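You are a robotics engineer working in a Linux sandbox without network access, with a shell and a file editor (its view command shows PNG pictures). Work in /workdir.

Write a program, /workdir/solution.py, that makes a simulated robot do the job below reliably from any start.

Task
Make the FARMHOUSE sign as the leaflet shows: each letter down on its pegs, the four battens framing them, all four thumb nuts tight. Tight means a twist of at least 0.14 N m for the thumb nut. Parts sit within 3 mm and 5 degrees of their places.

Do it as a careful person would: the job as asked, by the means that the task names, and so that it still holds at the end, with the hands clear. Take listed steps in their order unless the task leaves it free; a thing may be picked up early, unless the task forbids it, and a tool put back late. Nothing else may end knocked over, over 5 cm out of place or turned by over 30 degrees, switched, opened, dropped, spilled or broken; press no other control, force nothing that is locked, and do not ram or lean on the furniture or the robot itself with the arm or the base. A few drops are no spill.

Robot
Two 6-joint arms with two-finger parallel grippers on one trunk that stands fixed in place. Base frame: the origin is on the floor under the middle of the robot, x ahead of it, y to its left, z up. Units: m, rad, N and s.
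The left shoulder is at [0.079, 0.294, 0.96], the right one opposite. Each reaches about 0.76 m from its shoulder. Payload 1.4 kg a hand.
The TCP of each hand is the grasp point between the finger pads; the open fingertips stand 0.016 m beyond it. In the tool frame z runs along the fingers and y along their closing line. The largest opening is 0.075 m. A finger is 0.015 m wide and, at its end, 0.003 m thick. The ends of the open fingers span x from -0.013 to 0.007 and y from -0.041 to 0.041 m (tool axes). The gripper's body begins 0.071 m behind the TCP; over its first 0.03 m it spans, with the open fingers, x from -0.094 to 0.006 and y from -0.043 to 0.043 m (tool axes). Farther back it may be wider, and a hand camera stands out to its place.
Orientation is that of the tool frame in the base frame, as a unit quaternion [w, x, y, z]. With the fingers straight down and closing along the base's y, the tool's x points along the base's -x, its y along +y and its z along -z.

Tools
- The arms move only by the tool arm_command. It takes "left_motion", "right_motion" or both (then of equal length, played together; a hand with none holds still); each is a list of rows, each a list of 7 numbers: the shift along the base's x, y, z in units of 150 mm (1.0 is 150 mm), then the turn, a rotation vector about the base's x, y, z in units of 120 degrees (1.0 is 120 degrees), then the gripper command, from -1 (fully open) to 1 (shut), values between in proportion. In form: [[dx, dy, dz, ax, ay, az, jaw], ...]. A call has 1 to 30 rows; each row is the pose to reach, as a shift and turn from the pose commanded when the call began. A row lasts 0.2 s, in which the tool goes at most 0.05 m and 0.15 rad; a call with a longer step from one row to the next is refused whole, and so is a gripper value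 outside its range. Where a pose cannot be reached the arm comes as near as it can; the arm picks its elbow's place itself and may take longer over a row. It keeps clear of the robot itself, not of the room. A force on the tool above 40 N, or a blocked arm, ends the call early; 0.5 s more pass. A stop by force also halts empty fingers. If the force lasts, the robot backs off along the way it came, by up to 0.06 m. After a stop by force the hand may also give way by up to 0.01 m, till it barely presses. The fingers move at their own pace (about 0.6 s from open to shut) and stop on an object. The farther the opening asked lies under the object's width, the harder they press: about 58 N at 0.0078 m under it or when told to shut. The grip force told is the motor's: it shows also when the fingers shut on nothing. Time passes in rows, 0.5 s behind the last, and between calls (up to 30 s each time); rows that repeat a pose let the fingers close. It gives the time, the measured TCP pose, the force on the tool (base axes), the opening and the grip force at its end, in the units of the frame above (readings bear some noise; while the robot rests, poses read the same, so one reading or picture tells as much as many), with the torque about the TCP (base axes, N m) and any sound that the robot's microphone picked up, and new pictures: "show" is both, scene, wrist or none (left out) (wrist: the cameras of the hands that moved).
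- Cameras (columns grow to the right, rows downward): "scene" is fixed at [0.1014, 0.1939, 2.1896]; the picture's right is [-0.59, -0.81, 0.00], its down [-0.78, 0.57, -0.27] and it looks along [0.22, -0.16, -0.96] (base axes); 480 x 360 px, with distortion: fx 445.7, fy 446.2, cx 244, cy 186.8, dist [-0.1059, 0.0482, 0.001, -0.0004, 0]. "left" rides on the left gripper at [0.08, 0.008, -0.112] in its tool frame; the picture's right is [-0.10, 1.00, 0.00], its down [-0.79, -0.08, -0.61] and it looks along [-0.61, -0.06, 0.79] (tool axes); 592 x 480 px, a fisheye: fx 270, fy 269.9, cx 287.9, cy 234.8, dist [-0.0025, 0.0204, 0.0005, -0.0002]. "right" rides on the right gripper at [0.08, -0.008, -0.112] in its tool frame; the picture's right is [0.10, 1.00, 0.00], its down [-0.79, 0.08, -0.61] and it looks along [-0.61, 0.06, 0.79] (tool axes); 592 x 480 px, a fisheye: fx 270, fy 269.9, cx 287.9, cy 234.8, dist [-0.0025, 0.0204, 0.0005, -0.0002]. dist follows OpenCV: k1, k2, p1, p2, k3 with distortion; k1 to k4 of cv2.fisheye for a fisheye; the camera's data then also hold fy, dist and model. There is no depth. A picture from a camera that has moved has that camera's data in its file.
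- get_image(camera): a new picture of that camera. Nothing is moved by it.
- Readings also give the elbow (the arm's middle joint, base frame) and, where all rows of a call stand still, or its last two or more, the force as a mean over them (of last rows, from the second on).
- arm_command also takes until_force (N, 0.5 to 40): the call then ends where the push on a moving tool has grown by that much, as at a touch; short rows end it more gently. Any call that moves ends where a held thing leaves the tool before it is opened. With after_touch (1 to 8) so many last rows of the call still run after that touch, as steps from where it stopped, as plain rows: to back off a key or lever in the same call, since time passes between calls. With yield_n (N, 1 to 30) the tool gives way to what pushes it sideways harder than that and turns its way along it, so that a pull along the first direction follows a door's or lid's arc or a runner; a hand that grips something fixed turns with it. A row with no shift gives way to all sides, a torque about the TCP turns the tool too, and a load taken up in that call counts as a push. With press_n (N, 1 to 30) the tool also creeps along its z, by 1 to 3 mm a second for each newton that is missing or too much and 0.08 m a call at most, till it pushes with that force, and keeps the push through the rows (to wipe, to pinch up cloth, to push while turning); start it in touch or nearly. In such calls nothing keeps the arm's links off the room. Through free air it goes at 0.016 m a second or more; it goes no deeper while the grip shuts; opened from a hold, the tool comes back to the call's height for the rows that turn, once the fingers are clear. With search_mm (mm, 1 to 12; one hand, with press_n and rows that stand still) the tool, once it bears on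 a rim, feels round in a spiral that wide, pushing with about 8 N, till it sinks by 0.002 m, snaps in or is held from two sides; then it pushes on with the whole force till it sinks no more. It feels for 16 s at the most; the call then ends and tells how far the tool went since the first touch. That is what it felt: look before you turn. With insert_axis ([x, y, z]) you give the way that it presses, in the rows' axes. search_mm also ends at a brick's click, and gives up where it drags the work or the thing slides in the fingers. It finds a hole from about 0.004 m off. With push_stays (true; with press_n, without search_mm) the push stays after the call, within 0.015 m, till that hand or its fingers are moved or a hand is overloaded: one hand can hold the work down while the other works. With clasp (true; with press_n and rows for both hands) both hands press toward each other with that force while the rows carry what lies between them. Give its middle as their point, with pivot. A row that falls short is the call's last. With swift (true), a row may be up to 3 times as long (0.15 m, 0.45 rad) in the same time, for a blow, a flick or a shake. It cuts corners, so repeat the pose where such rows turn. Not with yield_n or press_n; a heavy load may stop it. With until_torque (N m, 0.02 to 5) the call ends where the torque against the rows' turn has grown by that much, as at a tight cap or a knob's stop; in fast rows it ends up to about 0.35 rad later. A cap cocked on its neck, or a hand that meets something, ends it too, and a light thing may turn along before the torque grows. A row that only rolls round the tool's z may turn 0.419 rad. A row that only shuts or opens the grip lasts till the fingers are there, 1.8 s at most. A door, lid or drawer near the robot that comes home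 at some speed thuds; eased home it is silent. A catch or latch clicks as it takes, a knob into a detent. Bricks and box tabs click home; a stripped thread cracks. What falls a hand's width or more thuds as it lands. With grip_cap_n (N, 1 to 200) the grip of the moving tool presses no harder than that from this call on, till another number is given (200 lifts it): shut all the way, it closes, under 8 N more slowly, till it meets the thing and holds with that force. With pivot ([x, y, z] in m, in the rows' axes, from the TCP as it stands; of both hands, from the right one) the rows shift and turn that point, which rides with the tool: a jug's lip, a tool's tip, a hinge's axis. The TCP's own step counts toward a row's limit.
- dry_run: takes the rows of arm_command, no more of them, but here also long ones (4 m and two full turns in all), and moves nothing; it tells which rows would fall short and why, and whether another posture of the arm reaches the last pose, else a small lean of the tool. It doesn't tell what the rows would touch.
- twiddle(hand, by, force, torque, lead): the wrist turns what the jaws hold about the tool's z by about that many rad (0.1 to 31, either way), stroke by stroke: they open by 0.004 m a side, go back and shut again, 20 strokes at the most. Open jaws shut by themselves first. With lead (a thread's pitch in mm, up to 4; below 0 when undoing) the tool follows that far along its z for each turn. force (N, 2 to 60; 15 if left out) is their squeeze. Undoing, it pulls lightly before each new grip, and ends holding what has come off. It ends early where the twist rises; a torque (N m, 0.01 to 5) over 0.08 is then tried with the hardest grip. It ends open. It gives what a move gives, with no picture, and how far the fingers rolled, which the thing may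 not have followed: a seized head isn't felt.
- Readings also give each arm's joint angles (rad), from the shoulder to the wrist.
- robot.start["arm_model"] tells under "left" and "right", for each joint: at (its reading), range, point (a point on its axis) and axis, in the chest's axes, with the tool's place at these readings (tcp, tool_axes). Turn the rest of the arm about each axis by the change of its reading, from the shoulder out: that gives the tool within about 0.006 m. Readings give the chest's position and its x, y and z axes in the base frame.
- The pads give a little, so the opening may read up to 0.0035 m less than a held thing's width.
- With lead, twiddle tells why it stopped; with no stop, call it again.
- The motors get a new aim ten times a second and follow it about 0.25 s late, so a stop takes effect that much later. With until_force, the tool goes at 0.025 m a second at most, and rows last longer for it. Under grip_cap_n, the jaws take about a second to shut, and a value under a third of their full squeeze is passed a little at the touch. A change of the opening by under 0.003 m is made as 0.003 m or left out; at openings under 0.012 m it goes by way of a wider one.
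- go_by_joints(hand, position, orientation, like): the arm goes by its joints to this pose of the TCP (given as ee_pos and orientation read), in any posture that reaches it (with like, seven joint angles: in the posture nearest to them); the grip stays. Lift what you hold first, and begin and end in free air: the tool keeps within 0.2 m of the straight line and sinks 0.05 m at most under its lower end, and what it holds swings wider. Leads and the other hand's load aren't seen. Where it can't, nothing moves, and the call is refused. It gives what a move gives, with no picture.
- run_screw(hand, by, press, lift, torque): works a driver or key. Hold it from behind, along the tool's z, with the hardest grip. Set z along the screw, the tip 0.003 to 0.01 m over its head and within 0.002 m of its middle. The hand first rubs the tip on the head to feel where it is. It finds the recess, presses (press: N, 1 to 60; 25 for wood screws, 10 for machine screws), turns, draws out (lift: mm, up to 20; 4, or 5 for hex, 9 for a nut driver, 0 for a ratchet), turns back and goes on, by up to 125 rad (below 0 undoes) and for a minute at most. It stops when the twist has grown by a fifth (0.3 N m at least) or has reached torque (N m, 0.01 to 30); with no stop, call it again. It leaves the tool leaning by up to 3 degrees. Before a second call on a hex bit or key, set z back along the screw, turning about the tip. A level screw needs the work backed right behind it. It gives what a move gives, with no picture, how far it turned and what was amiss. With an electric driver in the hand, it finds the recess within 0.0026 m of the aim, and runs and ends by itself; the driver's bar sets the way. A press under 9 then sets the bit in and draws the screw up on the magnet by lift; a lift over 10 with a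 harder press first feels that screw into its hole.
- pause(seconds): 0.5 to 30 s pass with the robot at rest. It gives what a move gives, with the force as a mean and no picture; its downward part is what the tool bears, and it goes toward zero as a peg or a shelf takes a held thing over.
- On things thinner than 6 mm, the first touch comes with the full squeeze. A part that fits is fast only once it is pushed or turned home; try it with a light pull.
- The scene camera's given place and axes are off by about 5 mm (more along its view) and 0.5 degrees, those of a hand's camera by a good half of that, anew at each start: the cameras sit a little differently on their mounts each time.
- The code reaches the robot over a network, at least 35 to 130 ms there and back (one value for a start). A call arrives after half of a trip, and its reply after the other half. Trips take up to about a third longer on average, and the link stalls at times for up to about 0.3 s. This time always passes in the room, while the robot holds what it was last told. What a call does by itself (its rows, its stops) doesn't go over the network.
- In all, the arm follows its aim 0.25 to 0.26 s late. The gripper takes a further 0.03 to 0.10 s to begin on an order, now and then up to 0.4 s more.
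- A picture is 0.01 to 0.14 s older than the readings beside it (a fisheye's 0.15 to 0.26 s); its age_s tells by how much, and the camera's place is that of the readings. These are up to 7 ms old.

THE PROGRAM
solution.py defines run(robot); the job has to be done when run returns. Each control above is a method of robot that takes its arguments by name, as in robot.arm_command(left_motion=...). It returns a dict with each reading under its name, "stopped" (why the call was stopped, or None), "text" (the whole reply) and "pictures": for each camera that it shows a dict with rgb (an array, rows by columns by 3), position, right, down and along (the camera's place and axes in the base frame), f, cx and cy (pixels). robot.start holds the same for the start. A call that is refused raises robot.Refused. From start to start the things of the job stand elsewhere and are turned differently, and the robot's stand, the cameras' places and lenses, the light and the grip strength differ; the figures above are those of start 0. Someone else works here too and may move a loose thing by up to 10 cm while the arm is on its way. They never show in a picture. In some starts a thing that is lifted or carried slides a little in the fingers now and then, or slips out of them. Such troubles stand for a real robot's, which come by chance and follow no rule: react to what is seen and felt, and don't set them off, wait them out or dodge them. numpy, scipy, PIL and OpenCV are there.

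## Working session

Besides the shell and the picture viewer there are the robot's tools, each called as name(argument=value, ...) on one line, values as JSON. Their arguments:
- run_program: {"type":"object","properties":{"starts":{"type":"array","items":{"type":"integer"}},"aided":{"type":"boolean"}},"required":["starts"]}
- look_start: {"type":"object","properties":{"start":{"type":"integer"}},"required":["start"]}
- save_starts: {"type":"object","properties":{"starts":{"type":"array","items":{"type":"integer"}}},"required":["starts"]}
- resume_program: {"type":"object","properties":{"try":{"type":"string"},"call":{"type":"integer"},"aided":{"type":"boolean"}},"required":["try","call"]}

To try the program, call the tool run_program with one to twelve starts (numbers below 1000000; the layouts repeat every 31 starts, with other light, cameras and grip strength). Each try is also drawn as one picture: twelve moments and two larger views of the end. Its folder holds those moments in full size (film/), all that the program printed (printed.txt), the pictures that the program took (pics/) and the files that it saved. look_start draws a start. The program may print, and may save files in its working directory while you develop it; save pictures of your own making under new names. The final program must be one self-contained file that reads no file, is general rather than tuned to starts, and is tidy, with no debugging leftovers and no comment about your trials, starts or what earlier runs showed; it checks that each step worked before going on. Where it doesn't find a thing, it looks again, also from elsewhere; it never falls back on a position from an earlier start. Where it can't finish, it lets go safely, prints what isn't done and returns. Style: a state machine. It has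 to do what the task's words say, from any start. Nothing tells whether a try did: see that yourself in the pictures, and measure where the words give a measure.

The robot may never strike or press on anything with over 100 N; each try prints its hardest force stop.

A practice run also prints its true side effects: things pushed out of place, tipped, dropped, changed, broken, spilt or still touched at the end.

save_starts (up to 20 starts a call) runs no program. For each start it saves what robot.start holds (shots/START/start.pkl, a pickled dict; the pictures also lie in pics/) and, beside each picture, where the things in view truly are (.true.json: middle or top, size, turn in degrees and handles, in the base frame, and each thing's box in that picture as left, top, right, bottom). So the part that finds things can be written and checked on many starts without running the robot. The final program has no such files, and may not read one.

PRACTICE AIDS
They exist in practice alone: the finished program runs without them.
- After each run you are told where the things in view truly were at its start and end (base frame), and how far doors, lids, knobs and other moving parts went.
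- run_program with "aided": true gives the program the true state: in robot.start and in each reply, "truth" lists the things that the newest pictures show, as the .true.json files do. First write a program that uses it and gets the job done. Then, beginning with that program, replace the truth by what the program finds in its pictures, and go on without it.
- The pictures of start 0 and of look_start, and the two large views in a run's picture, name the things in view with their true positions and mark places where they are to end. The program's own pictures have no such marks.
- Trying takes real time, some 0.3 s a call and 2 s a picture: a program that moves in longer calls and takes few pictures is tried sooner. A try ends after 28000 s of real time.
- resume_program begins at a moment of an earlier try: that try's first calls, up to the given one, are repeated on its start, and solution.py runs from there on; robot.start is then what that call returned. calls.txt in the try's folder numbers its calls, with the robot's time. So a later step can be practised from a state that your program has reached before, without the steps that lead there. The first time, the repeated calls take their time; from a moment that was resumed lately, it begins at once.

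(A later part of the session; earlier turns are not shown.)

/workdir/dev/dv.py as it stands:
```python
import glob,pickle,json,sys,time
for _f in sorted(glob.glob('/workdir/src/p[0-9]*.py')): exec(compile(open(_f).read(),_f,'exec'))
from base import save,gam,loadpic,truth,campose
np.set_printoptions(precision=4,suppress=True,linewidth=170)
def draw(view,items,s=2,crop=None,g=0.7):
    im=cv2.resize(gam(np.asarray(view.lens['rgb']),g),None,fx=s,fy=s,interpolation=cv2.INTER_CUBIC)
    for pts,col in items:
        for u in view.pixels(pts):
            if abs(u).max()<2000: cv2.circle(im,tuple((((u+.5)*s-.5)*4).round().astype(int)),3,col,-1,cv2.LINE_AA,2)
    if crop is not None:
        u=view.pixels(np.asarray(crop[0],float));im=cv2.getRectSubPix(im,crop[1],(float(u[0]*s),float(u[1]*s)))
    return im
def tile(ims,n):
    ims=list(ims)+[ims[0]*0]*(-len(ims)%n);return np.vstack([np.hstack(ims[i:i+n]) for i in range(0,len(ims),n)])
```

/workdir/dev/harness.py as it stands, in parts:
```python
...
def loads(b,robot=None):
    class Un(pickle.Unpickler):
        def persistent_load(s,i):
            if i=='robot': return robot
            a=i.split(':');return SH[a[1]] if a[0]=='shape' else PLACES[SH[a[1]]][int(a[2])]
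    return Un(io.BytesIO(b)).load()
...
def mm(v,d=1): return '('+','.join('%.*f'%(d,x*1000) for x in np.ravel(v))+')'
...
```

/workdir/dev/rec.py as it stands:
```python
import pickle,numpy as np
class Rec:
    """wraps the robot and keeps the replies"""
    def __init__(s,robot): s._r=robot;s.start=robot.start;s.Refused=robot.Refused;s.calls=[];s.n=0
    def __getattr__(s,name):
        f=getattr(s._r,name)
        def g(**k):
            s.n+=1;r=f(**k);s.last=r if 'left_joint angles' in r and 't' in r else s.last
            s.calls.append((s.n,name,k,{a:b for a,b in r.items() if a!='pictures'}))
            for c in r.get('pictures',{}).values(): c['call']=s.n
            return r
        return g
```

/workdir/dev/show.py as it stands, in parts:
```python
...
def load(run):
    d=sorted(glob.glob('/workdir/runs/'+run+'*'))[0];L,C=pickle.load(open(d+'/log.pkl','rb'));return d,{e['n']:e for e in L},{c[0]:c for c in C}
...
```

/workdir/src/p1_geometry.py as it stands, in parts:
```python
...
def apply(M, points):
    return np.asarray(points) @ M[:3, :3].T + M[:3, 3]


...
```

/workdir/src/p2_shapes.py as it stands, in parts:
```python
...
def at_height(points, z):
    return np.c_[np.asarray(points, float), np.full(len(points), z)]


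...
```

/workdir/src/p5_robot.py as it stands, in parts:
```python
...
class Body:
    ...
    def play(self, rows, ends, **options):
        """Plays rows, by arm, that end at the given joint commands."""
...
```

```bash
cd /workdir; t(){ awk -v a=$2 -v b=$3 '/^[a-z_]+ [0-9]+ t/{n=$2} n>=a&&n<=b' runs/030_start$1/trace.txt | cut -c1-${4:-150}; }; t 88 423 500 
```

```text
approach 423 t556 rt1106 long batten  cost0.3 at(-6,107,-1) yaw0 tilt0 left w20 o36 p20 l-0 right w20 o36 p10 l0
  see 426 l 0.87/353 (0.5,-0.3,1.2) o35.7
    fit long batten 0.98/158 (-4.6,1.0,0.1) tilt1.1
  see 427 r 0.84/293 (0.7,-1.5,-0.1) o36.1
    fit long batten 1.00/141 (-4.7,-0.9,-0.4) tilt1.6
  see 430 l 0.83/285 (-0.6,-0.5,0.2) o35.7
    fit long batten 0.99/157 (-0.2,-0.6,-0.2) tilt0.7
  see 431 r 0.84/273 (0.0,0.4,-0.3) o36.1
    fit long batten 1.00/129 (-0.0,0.3,0.5) tilt2.0
grip 434 t571 rt1137 
carry 436 t574 rt1147 
  see 437 l 0.82/307 (-0.5,0.6,1.0) o19.4
    fit long batten 1.00/94 (0.4,0.3,-0.2) tilt0.4
  see 438 r 0.83/287 (0.2,-0.2,-0.2) o19.4
    fit long batten 1.00/66 (0.2,-0.3,-0.7) tilt0.4
align 440 t580 rt1160 
  see 441 l 0.90/335 (0.0,0.6,0.2) o19.4
    fit long batten 0.97/93 (-2.2,-0.3,43.4) tilt0.6
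  see 442 r 0.86/268 (-0.3,0.2,0.8) o19.4
    fit long batten 0.99/68 (-2.2,-4.1,39.4) tilt1.1
  see 444 l 0.90/288 (-0.7,0.2,-0.7) o19.4
    fit long batten 0.94/88 (-0.6,2.2,23.3) tilt1.5
  see 445 r 0.85/226 (0.0,-0.1,0.4) o19.4
    fit long batten 0.99/67 (-0.2,0.5,17.2) tilt1.4
  see 447 l 0.90/291 (-0.3,0.9,-0.1) o19.4
    fit long batten 0.99/92 (1.2,4.0,22.7) tilt0.6
  see 448 r 0.86/231 (0.2,0.1,0.5) o19.4
    fit long batten 1.00/69 (1.7,2.7,22.1) tilt2.5
  see 450 l 0.90/295 (0.0,0.9,0.1) o19.4
    fit long batten 0.96/90 (-1.7,-3.2,21.3) tilt0.5
  see 451 r 0.85/233 (-0.1,0.5,0.6) o19.4
    fit long batten 0.97/69 (-0.9,-7.8,19.9) tilt3.6
  see 453 l 0.91/294 (-0.4,-0.2,-0.6) o19.4
    fit long batten 0.99/91 (-1.1,-2.5,20.7) tilt0.4
  see 454 r 0.87/237 (-0.1,-0.4,0.4) o19.4
    fit long batten 0.99/70 (-0.6,-7.0,19.9) tilt2.8
  see 456 l 0.91/293 (-0.6,-0.0,-0.4) o19.4
    fit long batten 0.98/89 (-1.3,-1.7,21.8) tilt0.7
  see 457 r 0.86/232 (-0.4,-0.3,0.5) o19.4
    fit long batten 0.99/67 (-1.3,-7.0,19.1) tilt0.4
  see 459 l 0.91/295 (-1.0,-0.0,-0.2) o19.4
    fit long batten 0.99/90 (-1.8,-1.6,22.3) tilt1.4
  see 460 r 0.86/232 (-0.1,-0.1,0.6) o19.4
    fit long batten 0.99/67 (-1.2,-6.6,19.3) tilt0.4
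insert 460 t591 rt1225 
    move 461 (-1.1,0.3,-0.8) F[2.0, -1.6, 7.5] (-1.4,-0.2,-0.5) F[-3.3, -1.5, 17.8]
retry 463 t601 rt1268 
align 464 t602 rt1273 
  see 465 l 0.91/267 (-0.0,-0.1,-0.8) o19.4
    fit long batten 0.95/77 (0.1,-1.5,8.9) tilt1.7
  see 466 r 0.85/226 (-0.2,0.2,0.4) o19.4
    fit long batten 1.00/71 (0.1,-5.0,21.6) tilt2.4
  see 468 l 0.93/267 (0.3,-0.2,-0.3) o19.4
    fit long batten 0.94/74 (-0.5,-1.0,9.6) tilt0.9
  see 469 r 0.88/234 (-0.0,-1.0,0.2) o19.4
    fit long batten 1.00/70 (0.0,-5.3,19.5) tilt1.3
  see 471 l 0.90/259 (0.3,-0.2,-0.5) o19.4
    fit long batten 0.95/76 (-0.1,-1.2,8.8) tilt1.3
  see 472 r 0.86/228 (0.1,-0.6,0.8) o19.4
    fit long batten 1.00/70 (0.0,-5.0,19.6) tilt1.5
  see 474 l 0.91/261 (0.1,-0.2,-0.5) o19.4
    fit long batten 0.99/79 (-0.2,-1.3,8.7) tilt1.7
  see 475 r 0.87/232 (0.0,-0.5,0.7) o19.4
    fit long batten 1.00/72 (0.1,-4.5,19.7) tilt2.3
  see 477 l 0.90/258 (0.3,-0.1,-0.7) o19.4
    fit long batten 0.94/75 (-0.3,-1.1,8.9) tilt1.3
  see 478 r 0.88/234 (0.5,-0.7,0.9) o19.4
    fit long batten 1.00/72 (-0.0,-4.5,19.6) tilt2.1
  see 480 l 0.90/258 (0.1,-0.1,-0.7) o19.4
    fit long batten 0.96/74 (-0.5,-0.8,9.2) tilt0.9
  see 481 r 0.86/229 (0.2,-1.0,0.7) o19.4
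    fit long batten 1.00/72 (-0.1,-4.4,19.7) tilt1.7
  see 483 l 0.92/265 (0.1,-0.0,-0.8) o19.4
    fit long batten 0.96/74 (-0.6,-1.3,9.2) tilt1.9
  see 484 r 0.87/230 (0.4,-0.8,0.9) o19.4
    fit long batten 1.00/72 (-0.2,-4.2,19.4) tilt1.3
insert 484 t613 rt1350 
    move 485 (0.3,-0.6,0.5) F[1.1, -0.4, 18.5]
retry 487 t622 rt1388 
align 488 t624 rt1393 
  see 489 l 0.91/259 (0.2,0.7,-0.5) o19.4
    fit long batten 0.92/68 (-0.4,-1.1,8.2) tilt1.5
  see 490 r 0.88/234 (0.2,-0.2,0.8) o19.4
    fit long batten 1.00/72 (0.2,-3.0,21.5) tilt1.8
  see 492 l 0.92/261 (-0.0,0.7,-0.6) o19.4
    fit long batten 0.93/68 (-0.2,-0.8,7.8) tilt1.3
  see 493 r 0.87/229 (0.9,-1.0,0.7) o19.4
    fit long batten 1.00/72 (-0.1,-2.6,19.5) tilt1.5
  see 495 l 0.91/259 (0.2,0.7,-0.7) o19.4
    fit long batten 0.92/67 (-0.4,-1.3,8.0) tilt1.8
  see 496 r 0.88/230 (0.1,-0.8,0.7) o19.4
    fit long batten 1.00/72 (0.1,-2.6,19.7) tilt1.8
  see 498 l 0.91/258 (0.2,0.7,-0.7) o19.4
    fit long batten 0.93/68 (0.1,-1.1,7.6) tilt1.6
  see 499 r 0.86/226 (0.1,-0.8,0.8) o19.4
    fit long batten 1.00/72 (0.1,-2.6,20.0) tilt1.8
  see 501 l 0.93/265 (0.3,0.6,-0.9) o19.4
    fit long batten 0.92/66 (-0.2,-1.0,7.8) tilt1.2
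  see 502 r 0.88/231 (0.2,-0.8,0.4) o19.4
    fit long batten 1.00/72 (0.2,-2.7,20.4) tilt1.7
  see 504 l 0.90/256 (0.4,0.6,-0.9) o19.4
    fit long batten 0.90/66 (-0.2,-1.2,7.9) tilt1.3
  see 505 r 0.86/227 (0.5,-1.4,0.5) o19.4
    fit long batten 1.00/72 (0.3,-2.7,20.4) tilt1.8
  see 507 l 0.91/260 (0.3,0.6,-0.9) o19.4
    fit long batten 0.90/65 (-0.3,-1.0,7.9) tilt1.2
  see 508 r 0.86/228 (0.6,-0.9,0.6) o19.4
    fit long batten 1.00/71 (0.3,-2.8,20.5) tilt1.6
```

```bash
cd /workdir/dev; cat > lb1.py <<'E'
from show import *
from harness import loads
run=sys.argv[1];d,L,C=load(run);CK=pickle.load(open(d+'/ck.pkl','rb'));a,b=int(sys.argv[2]),int(sys.argv[3])
k=max(c for c in CK if c<=a);j=loads(CK[k][3])
for s in 'left','right':
    arm=j.body.arms[s];print(s,'play',mm(arm.play[1],0),mm(arm.play[-1],0));last=None
    for n,e in L.items():
        if a<=n<=b and e['side']==s:
            f=e['fits'][-1][2] if e['fits'] else None
            h=''
            if f is not None:
                hs=apply(f,at_height(LONG.holes,0));h=hs[norm(hs-e['tool'][:3,3],axis=1).argmin()];h=mm(h-min(STUDS,key=lambda x:norm(x-h))-UP*STUD_HEIGHT)
            print(n,e['state'][:5],'%-20s'%h,'lead %-28s'%mm(e['cmd']-e['q'],0),'dq %-26s'%(mm(e['q']-last,0) if last is not None else mm(e['q']/1e3/DEG,0)),C[n-1][1] if 0 else '');last=e['q']
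E
python3 lb1.py 030_start88 437 510
```

```text
left play (5,24,12,21,20,14) (4,31,22,21,20,14)
437 carry (-9.4,51.2,-6.3)     lead (-5,-34,-37,40,-21,14)       dq (-19,57,-26,-38,-20,-69)   
441 align (-2.1,-0.2,24.4)     lead (-9,-31,10,-24,20,27)        dq (-175,-580,888,-351,35,187) 
444 align (-0.5,2.4,4.3)       lead (-8,18,17,-16,13,16)         dq (-5,56,17,-79,7,8)         
447 align (1.2,4.1,3.7)        lead (-10,-29,18,-8,13,20)        dq (-2,-5,9,-19,0,0)          
450 align (-1.7,-3.2,2.3)      lead (-7,-33,7,-26,13,22)         dq (-3,-10,25,-2,0,0)         
453 align (-1.0,-2.5,1.7)      lead (7,17,-23,20,11,-16)         dq (5,12,-18,18,2,-3)         
456 align (-1.2,-1.6,2.8)      lead (6,18,-27,23,13,-15)         dq (2,3,-10,12,-2,-2)         
459 align (-1.8,-1.4,3.3)      lead (6,20,-29,26,13,-13)         dq (0,2,-4,5,0,-2)            
465 align (0.0,-1.2,-10.1)     lead (0,23,12,23,10,0)            dq (0,26,18,-49,-5,0)         
468 align (-0.6,-1.0,-9.4)     lead (0,21,12,24,8,1)             dq (0,2,0,-1,2,-1)            
471 align (-0.3,-1.0,-10.2)    lead (0,21,12,24,8,1)             dq (0,0,0,0,0,0)              
474 align (-0.3,-1.1,-10.3)    lead (0,21,12,24,8,1)             dq (0,0,0,0,0,0)              
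477 align (-0.4,-1.0,-10.1)    lead (0,21,12,24,8,1)             dq (0,0,0,0,0,0)              
480 align (-0.6,-0.8,-9.8)     lead (0,21,12,24,8,1)             dq (0,0,0,0,0,0)              
483 align (-0.7,-1.0,-9.8)     lead (0,21,12,24,8,0)             dq (0,0,0,0,0,1)              
489 align (-0.6,-1.0,-10.8)    lead (0,18,11,26,10,0)            dq (0,3,1,-2,-2,0)            
492 align (-0.4,-0.8,-11.2)    lead (0,18,11,26,10,0)            dq (0,0,0,0,0,0)              
495 align (-0.6,-1.1,-11.0)    lead (0,18,11,26,10,0)            dq (0,0,0,0,0,0)              
498 align (-0.0,-1.0,-11.4)    lead (0,18,11,26,10,0)            dq (0,0,0,0,0,0)              
501 align (-0.4,-1.0,-11.2)    lead (0,18,11,26,10,0)            dq (0,0,0,0,0,0)              
504 align (-0.4,-1.1,-11.1)    lead (0,18,11,26,10,0)            dq (0,0,0,0,0,0)              
507 align (-0.5,-1.0,-11.1)    lead (0,18,11,26,10,0)            dq (0,0,0,0,0,0)              
right play (8,17,12,24,26,18) (5,43,21,11,24,16)
438 carry (-9.5,43.8,-5.8)     lead (-9,-38,-46,48,41,30)        dq (-6,53,-17,-34,8,98)       
442 align (-2.2,-4.3,20.4)     lead (-9,-35,-24,30,-23,36)       dq (-82,-571,870,-279,-10,83) 
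445 align (-0.1,0.3,-1.8)      lead (-10,7,-22,21,-21,17)        dq (-2,66,17,-92,-2,6)        
448 align (1.8,2.3,3.0)        lead (-10,-35,-29,46,-14,19)      dq (0,-17,2,0,-7,0)           
451 align (-0.9,-8.4,0.9)      lead (7,-29,-16,59,-10,-7)        dq (10,-16,40,-13,-4,-16)     
454 align (-0.6,-7.4,0.9)      lead (5,18,-44,34,-7,-5)          dq (2,14,-19,16,-3,-2)        
457 align (-1.2,-6.9,0.1)      lead (7,22,-45,34,-5,-15)         dq (2,9,-14,14,-2,-3)         
460 align (-1.2,-6.7,0.3)      lead (6,30,-54,46,-5,-13)         dq (1,3,-4,5,0,-2)            
466 align (-0.0,-5.3,2.6)      lead (-10,-42,-51,60,38,32)       dq (0,-7,4,-8,-10,-2)         
469 align (-0.1,-5.4,0.5)      lead (13,21,-48,50,37,-23)        dq (7,9,-2,-6,1,-3)           
472 align (-0.1,-5.2,0.6)      lead (13,26,-53,47,37,-25)        dq (0,2,0,0,0,0)              
475 align (-0.1,-4.9,0.7)      lead (14,31,-47,40,37,-25)        dq (0,3,-5,6,0,0)             
478 align (-0.2,-4.8,0.6)      lead (12,36,-48,44,37,-23)        dq (2,2,-2,1,0,-2)            
481 align (-0.2,-4.6,0.7)      lead (13,37,-41,37,38,-22)        dq (0,5,-9,9,-1,-2)           
484 align (-0.4,-4.4,0.4)      lead (11,34,-37,31,40,-23)        dq (2,9,-12,14,-2,-1)         
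490 align (-0.0,-3.2,2.5)      lead (-16,-43,-50,66,48,34)       dq (-5,-10,2,0,-4,5)          
493 align (-0.2,-2.8,0.5)      lead (-16,12,-33,46,42,31)        dq (0,7,0,-7,6,3)             
496 align (-0.0,-2.8,0.7)      lead (-14,-39,-33,46,44,31)       dq (-2,-2,0,0,-2,0)           
499 align (-0.1,-2.9,1.0)      lead (-14,-41,-35,47,44,31)       dq (0,-2,2,-2,0,0)            
502 align (0.1,-2.9,1.4)       lead (-14,-42,-32,42,44,31)       dq (0,-2,0,2,0,0)             
505 align (0.1,-2.9,1.4)       lead (-14,-42,-32,45,42,29)       dq (0,0,0,-2,2,2)             
508 align (0.1,-3.0,1.5)       lead (-14,-43,-32,41,42,29)       dq (0,0,0,2,0,0)              
```

```bash
cd /workdir/dev; python3 lb1.py 030_start67 492 565
```

```text
left play (6,22,18,16,15,14) (6,34,19,22,16,15)
492 carry (10.8,100.9,-12.0)   lead (-3,-51,-14,8,3,6)           dq (-7,62,-31,-60,-7,-85)     
496 align (-0.4,1.0,26.8)      lead (9,23,-18,19,-16,-12)        dq (17,-31,-180,639,-49,-9)   
499 align (-0.8,-0.7,3.8)      lead (-8,26,17,-22,-11,17)        dq (-5,14,69,-84,-5,2)        
502 align (0.8,-0.8,3.2)       lead (-8,22,-9,6,-9,17)           dq (-2,10,-20,19,-2,2)        
505 align (0.4,0.1,3.8)        lead (8,22,-12,13,-9,-16)         dq (7,9,-17,12,0,-5)          
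508 align (-0.8,-0.7,3.7)      lead (5,-46,27,6,-9,-17)          dq (4,-2,-7,7,0,0)            
511 align (-0.7,-1.0,3.3)      lead (-6,30,-26,19,-7,16)         dq (-7,7,-4,4,-2,3)           
514 align (0.2,-0.7,2.7)       lead (-4,29,-24,19,-7,16)         dq (-2,7,-12,9,0,0)           
520 align (0.9,-0.3,-10.2)     lead (-2,45,19,5,-9,5)            dq (2,16,21,-39,0,-5)         
523 align (0.6,0.0,-9.3)       lead (-2,47,19,7,-9,-0)           dq (0,-2,0,-2,0,5)            
526 align (0.6,-0.1,-9.6)      lead (-2,47,19,7,-9,-0)           dq (0,0,0,0,0,0)              
529 align (0.7,0.1,-9.2)       lead (-2,47,19,5,-9,5)            dq (0,0,0,2,0,-5)             
532 align (0.9,-0.1,-9.4)      lead (-2,47,19,5,-9,5)            dq (0,0,0,0,0,0)              
535 align (-5.1,-0.4,-11.0)    lead (-2,47,19,5,-9,5)            dq (0,0,0,0,0,0)              
538 align (0.1,-0.0,-8.8)      lead (-2,47,19,5,-9,3)            dq (0,0,0,0,0,2)              
544 align (0.3,0.1,-8.7)       lead (-2,47,17,5,-9,3)            dq (0,0,2,0,0,0)              
547 align (0.7,-0.1,-9.2)      lead (-2,47,17,5,-9,3)            dq (0,0,0,0,0,0)              
550 align (0.8,-0.0,-9.7)      lead (-2,47,17,5,-9,3)            dq (0,0,0,0,0,0)              
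553 align (0.9,-0.3,-10.0)     lead (-2,47,17,5,-9,5)            dq (0,0,0,0,0,-2)             
556 align (0.9,-0.2,-9.9)      lead (-2,47,17,5,-9,5)            dq (0,0,0,0,0,0)              
559 align (-5.0,-0.4,-10.9)    lead (-2,47,17,5,-9,5)            dq (0,0,0,0,0,0)              
562 align (0.6,-0.2,-9.2)      lead (-2,47,17,5,-9,5)            dq (0,0,0,0,0,0)              
right play (6,25,12,17,16,11) (6,31,22,19,16,12)
493 carry (10.4,100.5,-9.7)    lead (3,-48,-17,9,-15,-0)         dq (3,69,-43,-52,31,86)       
497 align (-0.4,-2.4,21.1)     lead (7,22,-15,11,13,-16)         dq (21,-26,-169,613,30,-31)   
500 align (-1.3,-2.5,-1.1)     lead (-8,19,18,-29,15,11)         dq (-5,42,6,-32,-2,4)         
503 align (1.3,-2.8,0.0)       lead (-7,32,-37,24,15,11)         dq (-4,26,-54,41,0,3)         
506 align (0.8,-1.3,1.0)       lead (6,39,-42,28,15,-15)         dq (7,28,-61,36,0,-2)         
509 align (-0.5,-1.5,0.0)      lead (4,29,-19,15,13,-16)         dq (2,28,-52,32,2,0)          
512 align (-0.2,-2.2,0.0)      lead (-7,-53,16,-11,13,15)        dq (-7,-26,49,-27,0,2)        
515 align (0.6,-1.9,0.7)       lead (-9,17,-0,12,13,15)          dq (0,24,-46,28,0,2)          
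521 align (0.7,-4.0,-0.1)      lead (7,-70,29,-34,-23,-10)       dq (7,-78,159,-101,-7,-5)     
524 align (0.4,-0.1,-0.3)      lead (7,14,2,5,-19,-17)           dq (2,75,-145,82,-4,3)        
527 align (0.4,-0.2,-0.3)      lead (9,-44,-1,30,-19,-18)        dq (0,-16,25,-10,0,-2)        
530 align (1.1,-3.4,0.3)       lead (10,-46,5,32,-18,-17)        dq (1,-9,16,1,-1,-3)          
533 align (0.8,-3.3,1.7)       lead (8,16,4,17,-12,-17)          dq (2,25,-49,30,-6,-2)        
536 align (0.6,-3.2,1.7)       lead (10,-59,38,-23,-12,-19)      dq (0,-12,17,-16,0,0)         
539 align (0.7,-2.8,1.8)       lead (-9,25,-8,15,-12,15)         dq (-7,15,-28,18,0,4)         
545 align (0.8,-2.1,-0.0)      lead (-12,-83,53,-39,34,22)       dq (0,-3,12,-12,2,1)          
548 align (0.5,-2.3,-0.4)      lead (-10,-52,24,20,32,22)        dq (-2,-5,9,1,2,0)            
551 align (0.8,-2.3,0.1)       lead (-10,-55,26,26,32,20)        dq (0,0,2,0,0,2)              
554 align (0.9,-3.7,-0.2)      lead (-10,-49,19,31,29,20)        dq (0,-6,12,-3,3,0)           
557 align (0.7,-3.6,0.1)       lead (-10,-64,42,-23,29,20)       dq (0,2,-7,-2,0,0)            
560 align (0.8,-3.5,0.4)       lead (-10,-63,36,-26,29,20)       dq (0,0,2,-2,0,0)             
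563 align (0.5,-3.3,0.5)       lead (-13,-68,50,-36,27,24)       dq (-1,4,-9,6,2,2)            
```

```bash
cd /workdir/dev; cat > lb2.py <<'E'
from show import *
from harness import loads
for run in sys.argv[1:]:
  d,L,C=load(run);CK=pickle.load(open(d+'/ck.pkl','rb'));print(run)
  ks=sorted(CK)
  for k in ks[5::max(len(ks)//12,1)]:
    j=loads(CK[k][3]);print(' ',k,*['%s mid%-24s half%-22s'%(s[0],mm((a.play[1]-a.play[-1])/2,0),mm((a.play[1]+a.play[-1])/2,0)) for s,a in j.body.arms.items()])
E
python3 lb2.py 030_start88 030_start82 030_start67 030_start74; sed -n 205,216p ../runs/030_start88/calls.txt | cut -c1-200; cat rec.py
```

```text
030_start88
  62 l mid(-0,-4,-4,1,-0,-0)       half(5,28,16,20,19,14)     r mid(0,-5,-3,1,-0,0)         half(6,28,16,18,18,15)    
  114 l mid(-0,-4,-4,1,-0,-0)       half(5,28,16,20,19,14)     r mid(1,-4,-4,1,0,-0)         half(6,28,15,18,19,15)    
  171 l mid(0,-4,-5,1,-0,-1)        half(5,28,17,21,20,14)     r mid(1,-4,-4,0,0,-0)         half(6,28,16,17,19,15)    
  231 l mid(-0,-4,-6,0,-0,0)        half(5,28,17,22,20,14)     r mid(0,-4,-4,-1,-0,-1)       half(6,27,16,18,19,15)    
  294 l mid(0,-4,-5,-0,0,-0)        half(5,28,16,20,20,14)     r mid(1,-9,-3,1,1,-0)         half(6,27,16,18,20,15)    
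  359 l mid(0,-3,-5,-0,0,-0)        half(5,28,17,21,20,14)     r mid(1,-11,-5,6,-2,-2)       half(6,27,16,18,23,16)    
  414 l mid(0,-3,-5,-0,-0,0)        half(5,28,17,21,20,14)     r mid(2,-15,-4,4,-1,-1)       half(7,28,16,18,24,16)    
  556 l mid(0,-4,-5,0,-0,0)         half(5,27,17,21,20,14)     r mid(2,-13,-5,6,1,1)         half(6,30,17,18,25,17)    
  697 l mid(0,-4,-5,1,-1,-1)        half(4,28,18,21,22,15)     r mid(1,-13,-5,5,4,2)         half(6,31,17,17,25,17)    
  893 l mid(-0,-3,-4,-0,0,1)        half(3,27,17,22,20,14)     r mid(1,-18,-2,4,10,7)        half(4,30,12,19,22,15)    
  1037 l mid(-0,-3,-4,-0,0,1)        half(3,27,17,22,20,14)     r mid(1,-18,-2,4,10,7)        half(4,30,12,19,22,15)    
  1161 l mid(-0,-4,-3,-2,0,1)        half(3,26,17,22,20,14)     r mid(1,-14,-2,6,12,7)        half(4,29,13,21,23,16)    
030_start82
  60 l mid(-0,-5,-2,0,-0,-0)       half(6,29,15,21,19,13)     r mid(-0,-5,-2,0,0,-1)        half(5,28,16,20,16,13)    
  131 l mid(-0,-5,-2,0,-0,-0)       half(6,29,15,21,19,13)     r mid(-0,-5,-4,0,0,-0)        half(6,28,16,19,16,13)    
  199 l mid(0,-4,-4,1,-0,-0)        half(6,29,15,20,19,13)     r mid(-0,-4,-4,-0,0,-0)       half(6,28,16,19,16,13)    
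  272 l mid(-0,-4,-3,0,0,0)         half(6,30,16,20,19,12)     r mid(1,-7,-3,4,2,1)          half(6,27,16,19,16,12)    
  364 l mid(-0,-4,-3,-0,0,0)        half(6,30,16,20,19,12)     r mid(1,-11,-1,6,2,2)         half(7,27,17,17,16,13)    
  439 l mid(-0,-4,-3,-0,0,0)        half(6,30,16,20,19,12)     r mid(1,-15,1,4,5,1)          half(7,27,17,17,16,13)    
  523 l mid(0,-4,-3,-1,1,0)         half(6,30,15,20,20,12)     r mid(-0,-20,6,-1,9,5)        half(7,29,20,21,18,14)    
  640 l mid(0,-4,-3,-1,0,1)         half(6,28,16,21,19,12)     r mid(1,-16,5,5,7,4)          half(7,27,18,22,17,13)    
  755 l mid(0,-4,-2,-2,0,0)         half(7,28,15,20,20,12)     r mid(1,-18,9,1,6,4)          half(7,28,21,24,19,13)    
  852 l mid(1,-4,-3,-2,-0,-1)       half(7,30,15,20,20,12)     r mid(1,-18,9,1,6,4)          half(7,28,21,24,19,13)    
  992 l mid(1,-4,-3,-2,-0,-1)       half(7,30,16,19,20,12)     r mid(1,-19,15,-2,8,5)        half(7,28,24,23,19,14)    
  1169 l mid(-2,-22,9,-0,8,8)        half(10,33,20,14,22,13)    r mid(-0,-8,3,-1,4,3)         half(6,26,16,18,17,14)    
030_start67
  57 l mid(1,-4,-4,1,-0,-0)        half(5,29,16,19,17,15)     r mid(-1,-4,-3,0,-0,0)        half(5,29,17,19,17,13)    
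  100 l mid(1,-5,-3,-0,0,-0)        half(5,29,16,18,17,14)     r mid(-1,-4,-3,0,-0,0)        half(5,29,17,19,17,13)    
  152 l mid(0,-5,-3,0,0,-1)         half(5,28,16,18,16,14)     r mid(-1,-4,-5,1,1,1)         half(6,29,17,18,17,13)    
  203 l mid(-0,-5,-3,0,0,-0)        half(5,28,16,18,16,14)     r mid(-1,-4,-5,1,1,1)         half(6,29,17,18,17,13)    
  244 l mid(0,-5,-2,-1,0,-0)        half(5,27,16,18,16,15)     r mid(-1,-4,-4,0,1,0)         half(5,29,17,18,16,12)    
  289 l mid(0,-5,-2,-1,0,-0)        half(6,27,16,18,16,15)     r mid(-1,-4,-4,0,1,0)         half(6,29,17,18,16,13)    
  333 l mid(0,-5,-2,-1,0,-0)        half(6,27,16,18,16,15)     r mid(-1,-4,-4,-1,1,-0)       half(6,28,17,18,16,12)    
  373 l mid(0,-5,-2,-1,0,-0)        half(6,27,16,18,16,15)     r mid(-0,-3,-6,0,1,-1)        half(6,29,17,18,16,11)    
  437 l mid(0,-6,-1,-2,0,-0)        half(6,28,17,19,15,14)     r mid(-1,-2,-6,1,0,-1)        half(6,28,17,17,16,12)    
  491 l mid(0,-6,-0,-3,-0,-0)       half(6,28,18,19,16,15)     r mid(-0,-3,-5,-1,-0,-1)      half(6,28,17,18,16,11)    
  614 l mid(0,-6,-0,-3,-0,-0)       half(6,28,18,19,16,15)     r mid(-0,-3,-5,-1,-0,-1)      half(6,28,17,18,16,11)    
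  702 l mid(0,-5,-2,-2,-0,-0)       half(6,27,17,19,16,15)     r mid(-0,-4,-3,-2,-0,-0)      half(6,29,18,17,16,11)    
030_start74
  58 l mid(-0,-6,-1,-0,0,0)        half(6,29,15,20,16,15)     r mid(-1,-5,-2,-0,0,1)        half(6,30,15,23,19,15)    
  112 l mid(-0,-6,-1,-0,0,0)        half(6,29,15,20,16,15)     r mid(-0,-5,-3,-1,0,-0)       half(6,31,17,25,20,15)    
  162 l mid(0,-6,-1,-2,0,-0)        half(6,29,15,20,16,15)     r mid(-0,-5,-4,-0,0,-1)       half(6,30,16,24,19,16)    
  217 l mid(0,-4,-2,-2,0,0)         half(6,30,14,20,16,16)     r mid(-0,-5,-3,-1,0,-1)       half(6,30,16,24,19,15)    
  262 l mid(0,-5,-2,-2,0,1)         half(6,30,14,20,16,16)     r mid(-1,-5,-3,-1,1,-0)       half(7,30,16,24,20,15)    
  311 l mid(0,-5,-2,-2,0,1)         half(6,30,14,20,16,16)     r mid(-0,-6,-3,-3,0,-1)       half(6,31,14,24,19,15)    
  364 l mid(0,-5,-2,-2,0,1)         half(6,30,14,20,16,16)     r mid(0,-5,-3,-1,-0,-1)       half(7,31,14,23,19,14)    
  418 l mid(1,-6,-1,-2,-0,0)        half(6,29,14,20,16,16)     r mid(0,-5,-3,-2,-1,-1)       half(7,31,15,23,19,14)    
  492 l mid(1,-6,-1,-1,0,-0)        half(6,29,14,20,16,17)     r mid(0,-6,-3,-3,-0,-1)       half(7,30,15,23,19,15)    
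  577 l mid(1,-6,-1,-1,0,-0)        half(6,29,14,20,16,17)     r mid(0,-6,-3,-3,-0,-1)       half(7,30,15,23,19,15)    
  656 l mid(1,-4,-1,0,-0,-0)        half(7,29,13,22,16,16)     r mid(0,-5,-2,-3,-0,-1)       half(7,31,15,24,20,15)    
  751 l mid(2,-3,-1,-1,-1,-0)       half(7,29,14,22,16,16)     r mid(1,-4,-2,-3,-0,-1)       half(7,31,16,24,20,15)    
  845 l mid(2,-3,-1,-2,-1,-1)       half(7,29,14,22,16,16)     r mid(1,-4,-2,-3,-0,-1)       half(7,31,16,25,20,15)    
205 296.7 s arm_command
206 296.7 s get_image
207 298.4 s arm_command
208 299.7 s arm_command
209 301.3 s arm_command
210 301.4 s get_image
211 304.9 s arm_command
212 305.9 s arm_command
213 307.2 s arm_command
214 308.1 s go_by_joints
215 309.1 s pause
216 313.5 s arm_command
import pickle,numpy as np
class Rec:
    """wraps the robot and keeps the replies"""
    def __init__(s,robot): s._r=robot;s.start=robot.start;s.Refused=robot.Refused;s.calls=[];s.n=0
    def __getattr__(s,name):
        f=getattr(s._r,name)
        def g(**k):
            s.n+=1;r=f(**k);s.last=r if 'left_joint angles' in r and 't' in r else s.last
            s.calls.append((s.n,name,k,{a:b for a,b in r.items() if a!='pictures'}))
            for c in r.get('pictures',{}).values(): c['call']=s.n
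            return r
        return g
```

```bash
cd /workdir/dev; python3 show.py 030_start67 "at=(0.02,0,0.01)" "size=(600,480)" s=2 cols=3 493 515 521 520 545 560; python3 - <<'E'
from show import *
d,L,C=load('030_start67')
for n in range(513,546):
    c=C[n]
    if c[1]=='arm_command': r=c[3];print(n,[k for k in c[2]],len(list(c[2].values())[0]),r['left_force'],r['left_moment'],r['right_force'],r['right_moment'],r['right_ee_pos'],r['right_opening'],r['stopped'])
print(C[519][3]['text'])
E
```

```text
513 ['left_motion', 'right_motion'] 4 [-13.5, 2.3, -0.1] [0.03, -0.15, -0.07] [-7.0, 1.2, 0.3] [-0.09, 0.0, -0.15] [0.5747, -0.2135, 0.7953] 0.0191 None
516 ['left_motion', 'right_motion'] 7 [1.9, 0.4, 7.2] [-0.08, 0.19, -0.04] [-4.5, -0.6, 2.9] [-0.07, 0.0, 0.0] [0.5751, -0.2135, 0.7924] 0.019 None
517 ['right_motion'] 15 [2.2, -0.3, 7.1] [-0.04, 0.16, 0.01] [-1.3, 0.0, 4.4] [-0.03, 0.01, 0.07] [0.5749, -0.2131, 0.7924] 0.019 None
518 ['right_motion'] 15 [2.0, 0.7, 8.3] [-0.05, 0.13, 0.08] [-8.3, 0.7, 3.8] [-0.08, -0.03, 0.15] [0.5744, -0.2137, 0.7911] 0.019 None
519 ['right_motion'] 5 [0.9, 0.2, 9.1] [-0.17, -0.05, -0.1] [16.5, 0.3, -4.1] [0.21, 0.19, 0.01] [0.5725, -0.2108, 0.7942] 0.019 None
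522 ['right_motion'] 5 [1.0, 0.4, 7.1] [-0.03, 0.17, -0.02] [-10.8, -1.1, -0.2] [0.27, -0.08, 0.06] [0.5756, -0.2108, 0.7931] 0.019 None
525 ['right_motion'] 4 [1.3, -0.3, 7.9] [-0.15, 0.14, -0.06] [8.8, -1.1, -3.1] [0.25, -0.13, 0.07] [0.5747, -0.2107, 0.7943] 0.019 None
528 ['right_motion'] 4 [1.3, 0.8, 7.8] [-0.19, 0.18, -0.14] [0.3, -0.4, -4.3] [0.23, -0.22, -0.04] [0.5721, -0.2108, 0.7946] 0.019 None
531 ['right_motion'] 4 [0.6, 0.7, 6.8] [0.0, 0.18, -0.05] [-12.4, -0.5, -0.4] [0.21, -0.18, -0.05] [0.5726, -0.2104, 0.795] 0.019 None
534 ['right_motion'] 4 [0.5, -0.1, 6.7] [-0.09, 0.06, -0.06] [1.7, -0.7, -3.2] [0.26, -0.02, 0.14] [0.5736, -0.2102, 0.7961] 0.019 None
537 ['right_motion'] 4 [1.2, -0.1, 8.2] [0.07, 0.11, -0.03] [-9.3, 0.2, 0.0] [0.09, -0.07, -0.09] [0.5742, -0.2136, 0.7949] 0.019 None
540 ['right_motion'] 6 [1.6, -0.4, 6.4] [-0.01, 0.16, -0.03] [-8.8, 0.9, 2.8] [0.02, 0.06, 0.05] [0.5741, -0.2133, 0.7926] 0.019 None
541 ['right_motion'] 15 [0.8, -0.3, 7.0] [-0.04, 0.19, 0.0] [-1.2, 0.3, 4.9] [-0.05, 0.03, 0.03] [0.574, -0.2132, 0.7925] 0.019 None
542 ['right_motion'] 15 [0.7, 0.8, 7.3] [-0.03, 0.21, -0.06] [-5.1, -0.1, 3.9] [0.03, -0.15, 0.08] [0.5741, -0.2131, 0.7925] 0.019 None
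543 ['right_motion'] 6 [0.5, 0.2, 8.1] [-0.05, 0.03, -0.02] [7.2, 1.6, -5.1] [-0.35, 0.11, -0.16] [0.5756, -0.2134, 0.7947] 0.019 None
t: 677.2
left_ee_pos: [0.5759, 0.258, 0.787]
left_orientation: [0.082, 0.719, 0.689, -0.046]
left_force: [0.9, 0.2, 9.1]
left_mean force: [0.8, 0.34, 7.74]
left_moment: [-0.17, -0.05, -0.1]
left_opening: 0.0191
left_grasp_force: 59.4
left_joint angles: [0.108, 1.11, 0.0, 0.883, 1.082, 1.396, -1.499]
left_elbow: [0.3151, 0.2719, 1.0778]
right_ee_pos: [0.5725, -0.2108, 0.7942]
right_orientation: [0.184, -0.67, 0.686, 0.214]
right_force: [16.5, 0.3, -4.1]
right_mean force: [15.55, -0.69, -3.28]
right_moment: [0.21, 0.19, 0.01]
right_opening: 0.019
right_grasp_force: 59.5
right_joint angles: [0.07, 1.229, 0.0, 0.649, 1.26, 1.0, -1.477]
right_elbow: [0.328, -0.2811, 1.049]
right joints allow a turn about the tool's z of: [0.175, -0.524]
chest position: [-0.0003, -0.0002, 0.9601]
chest axes: [[1.0, 0.0, 0.0001], [0.0, 1.0, 0.0001], [-0.0001, -0.0001, 1.0]]
```

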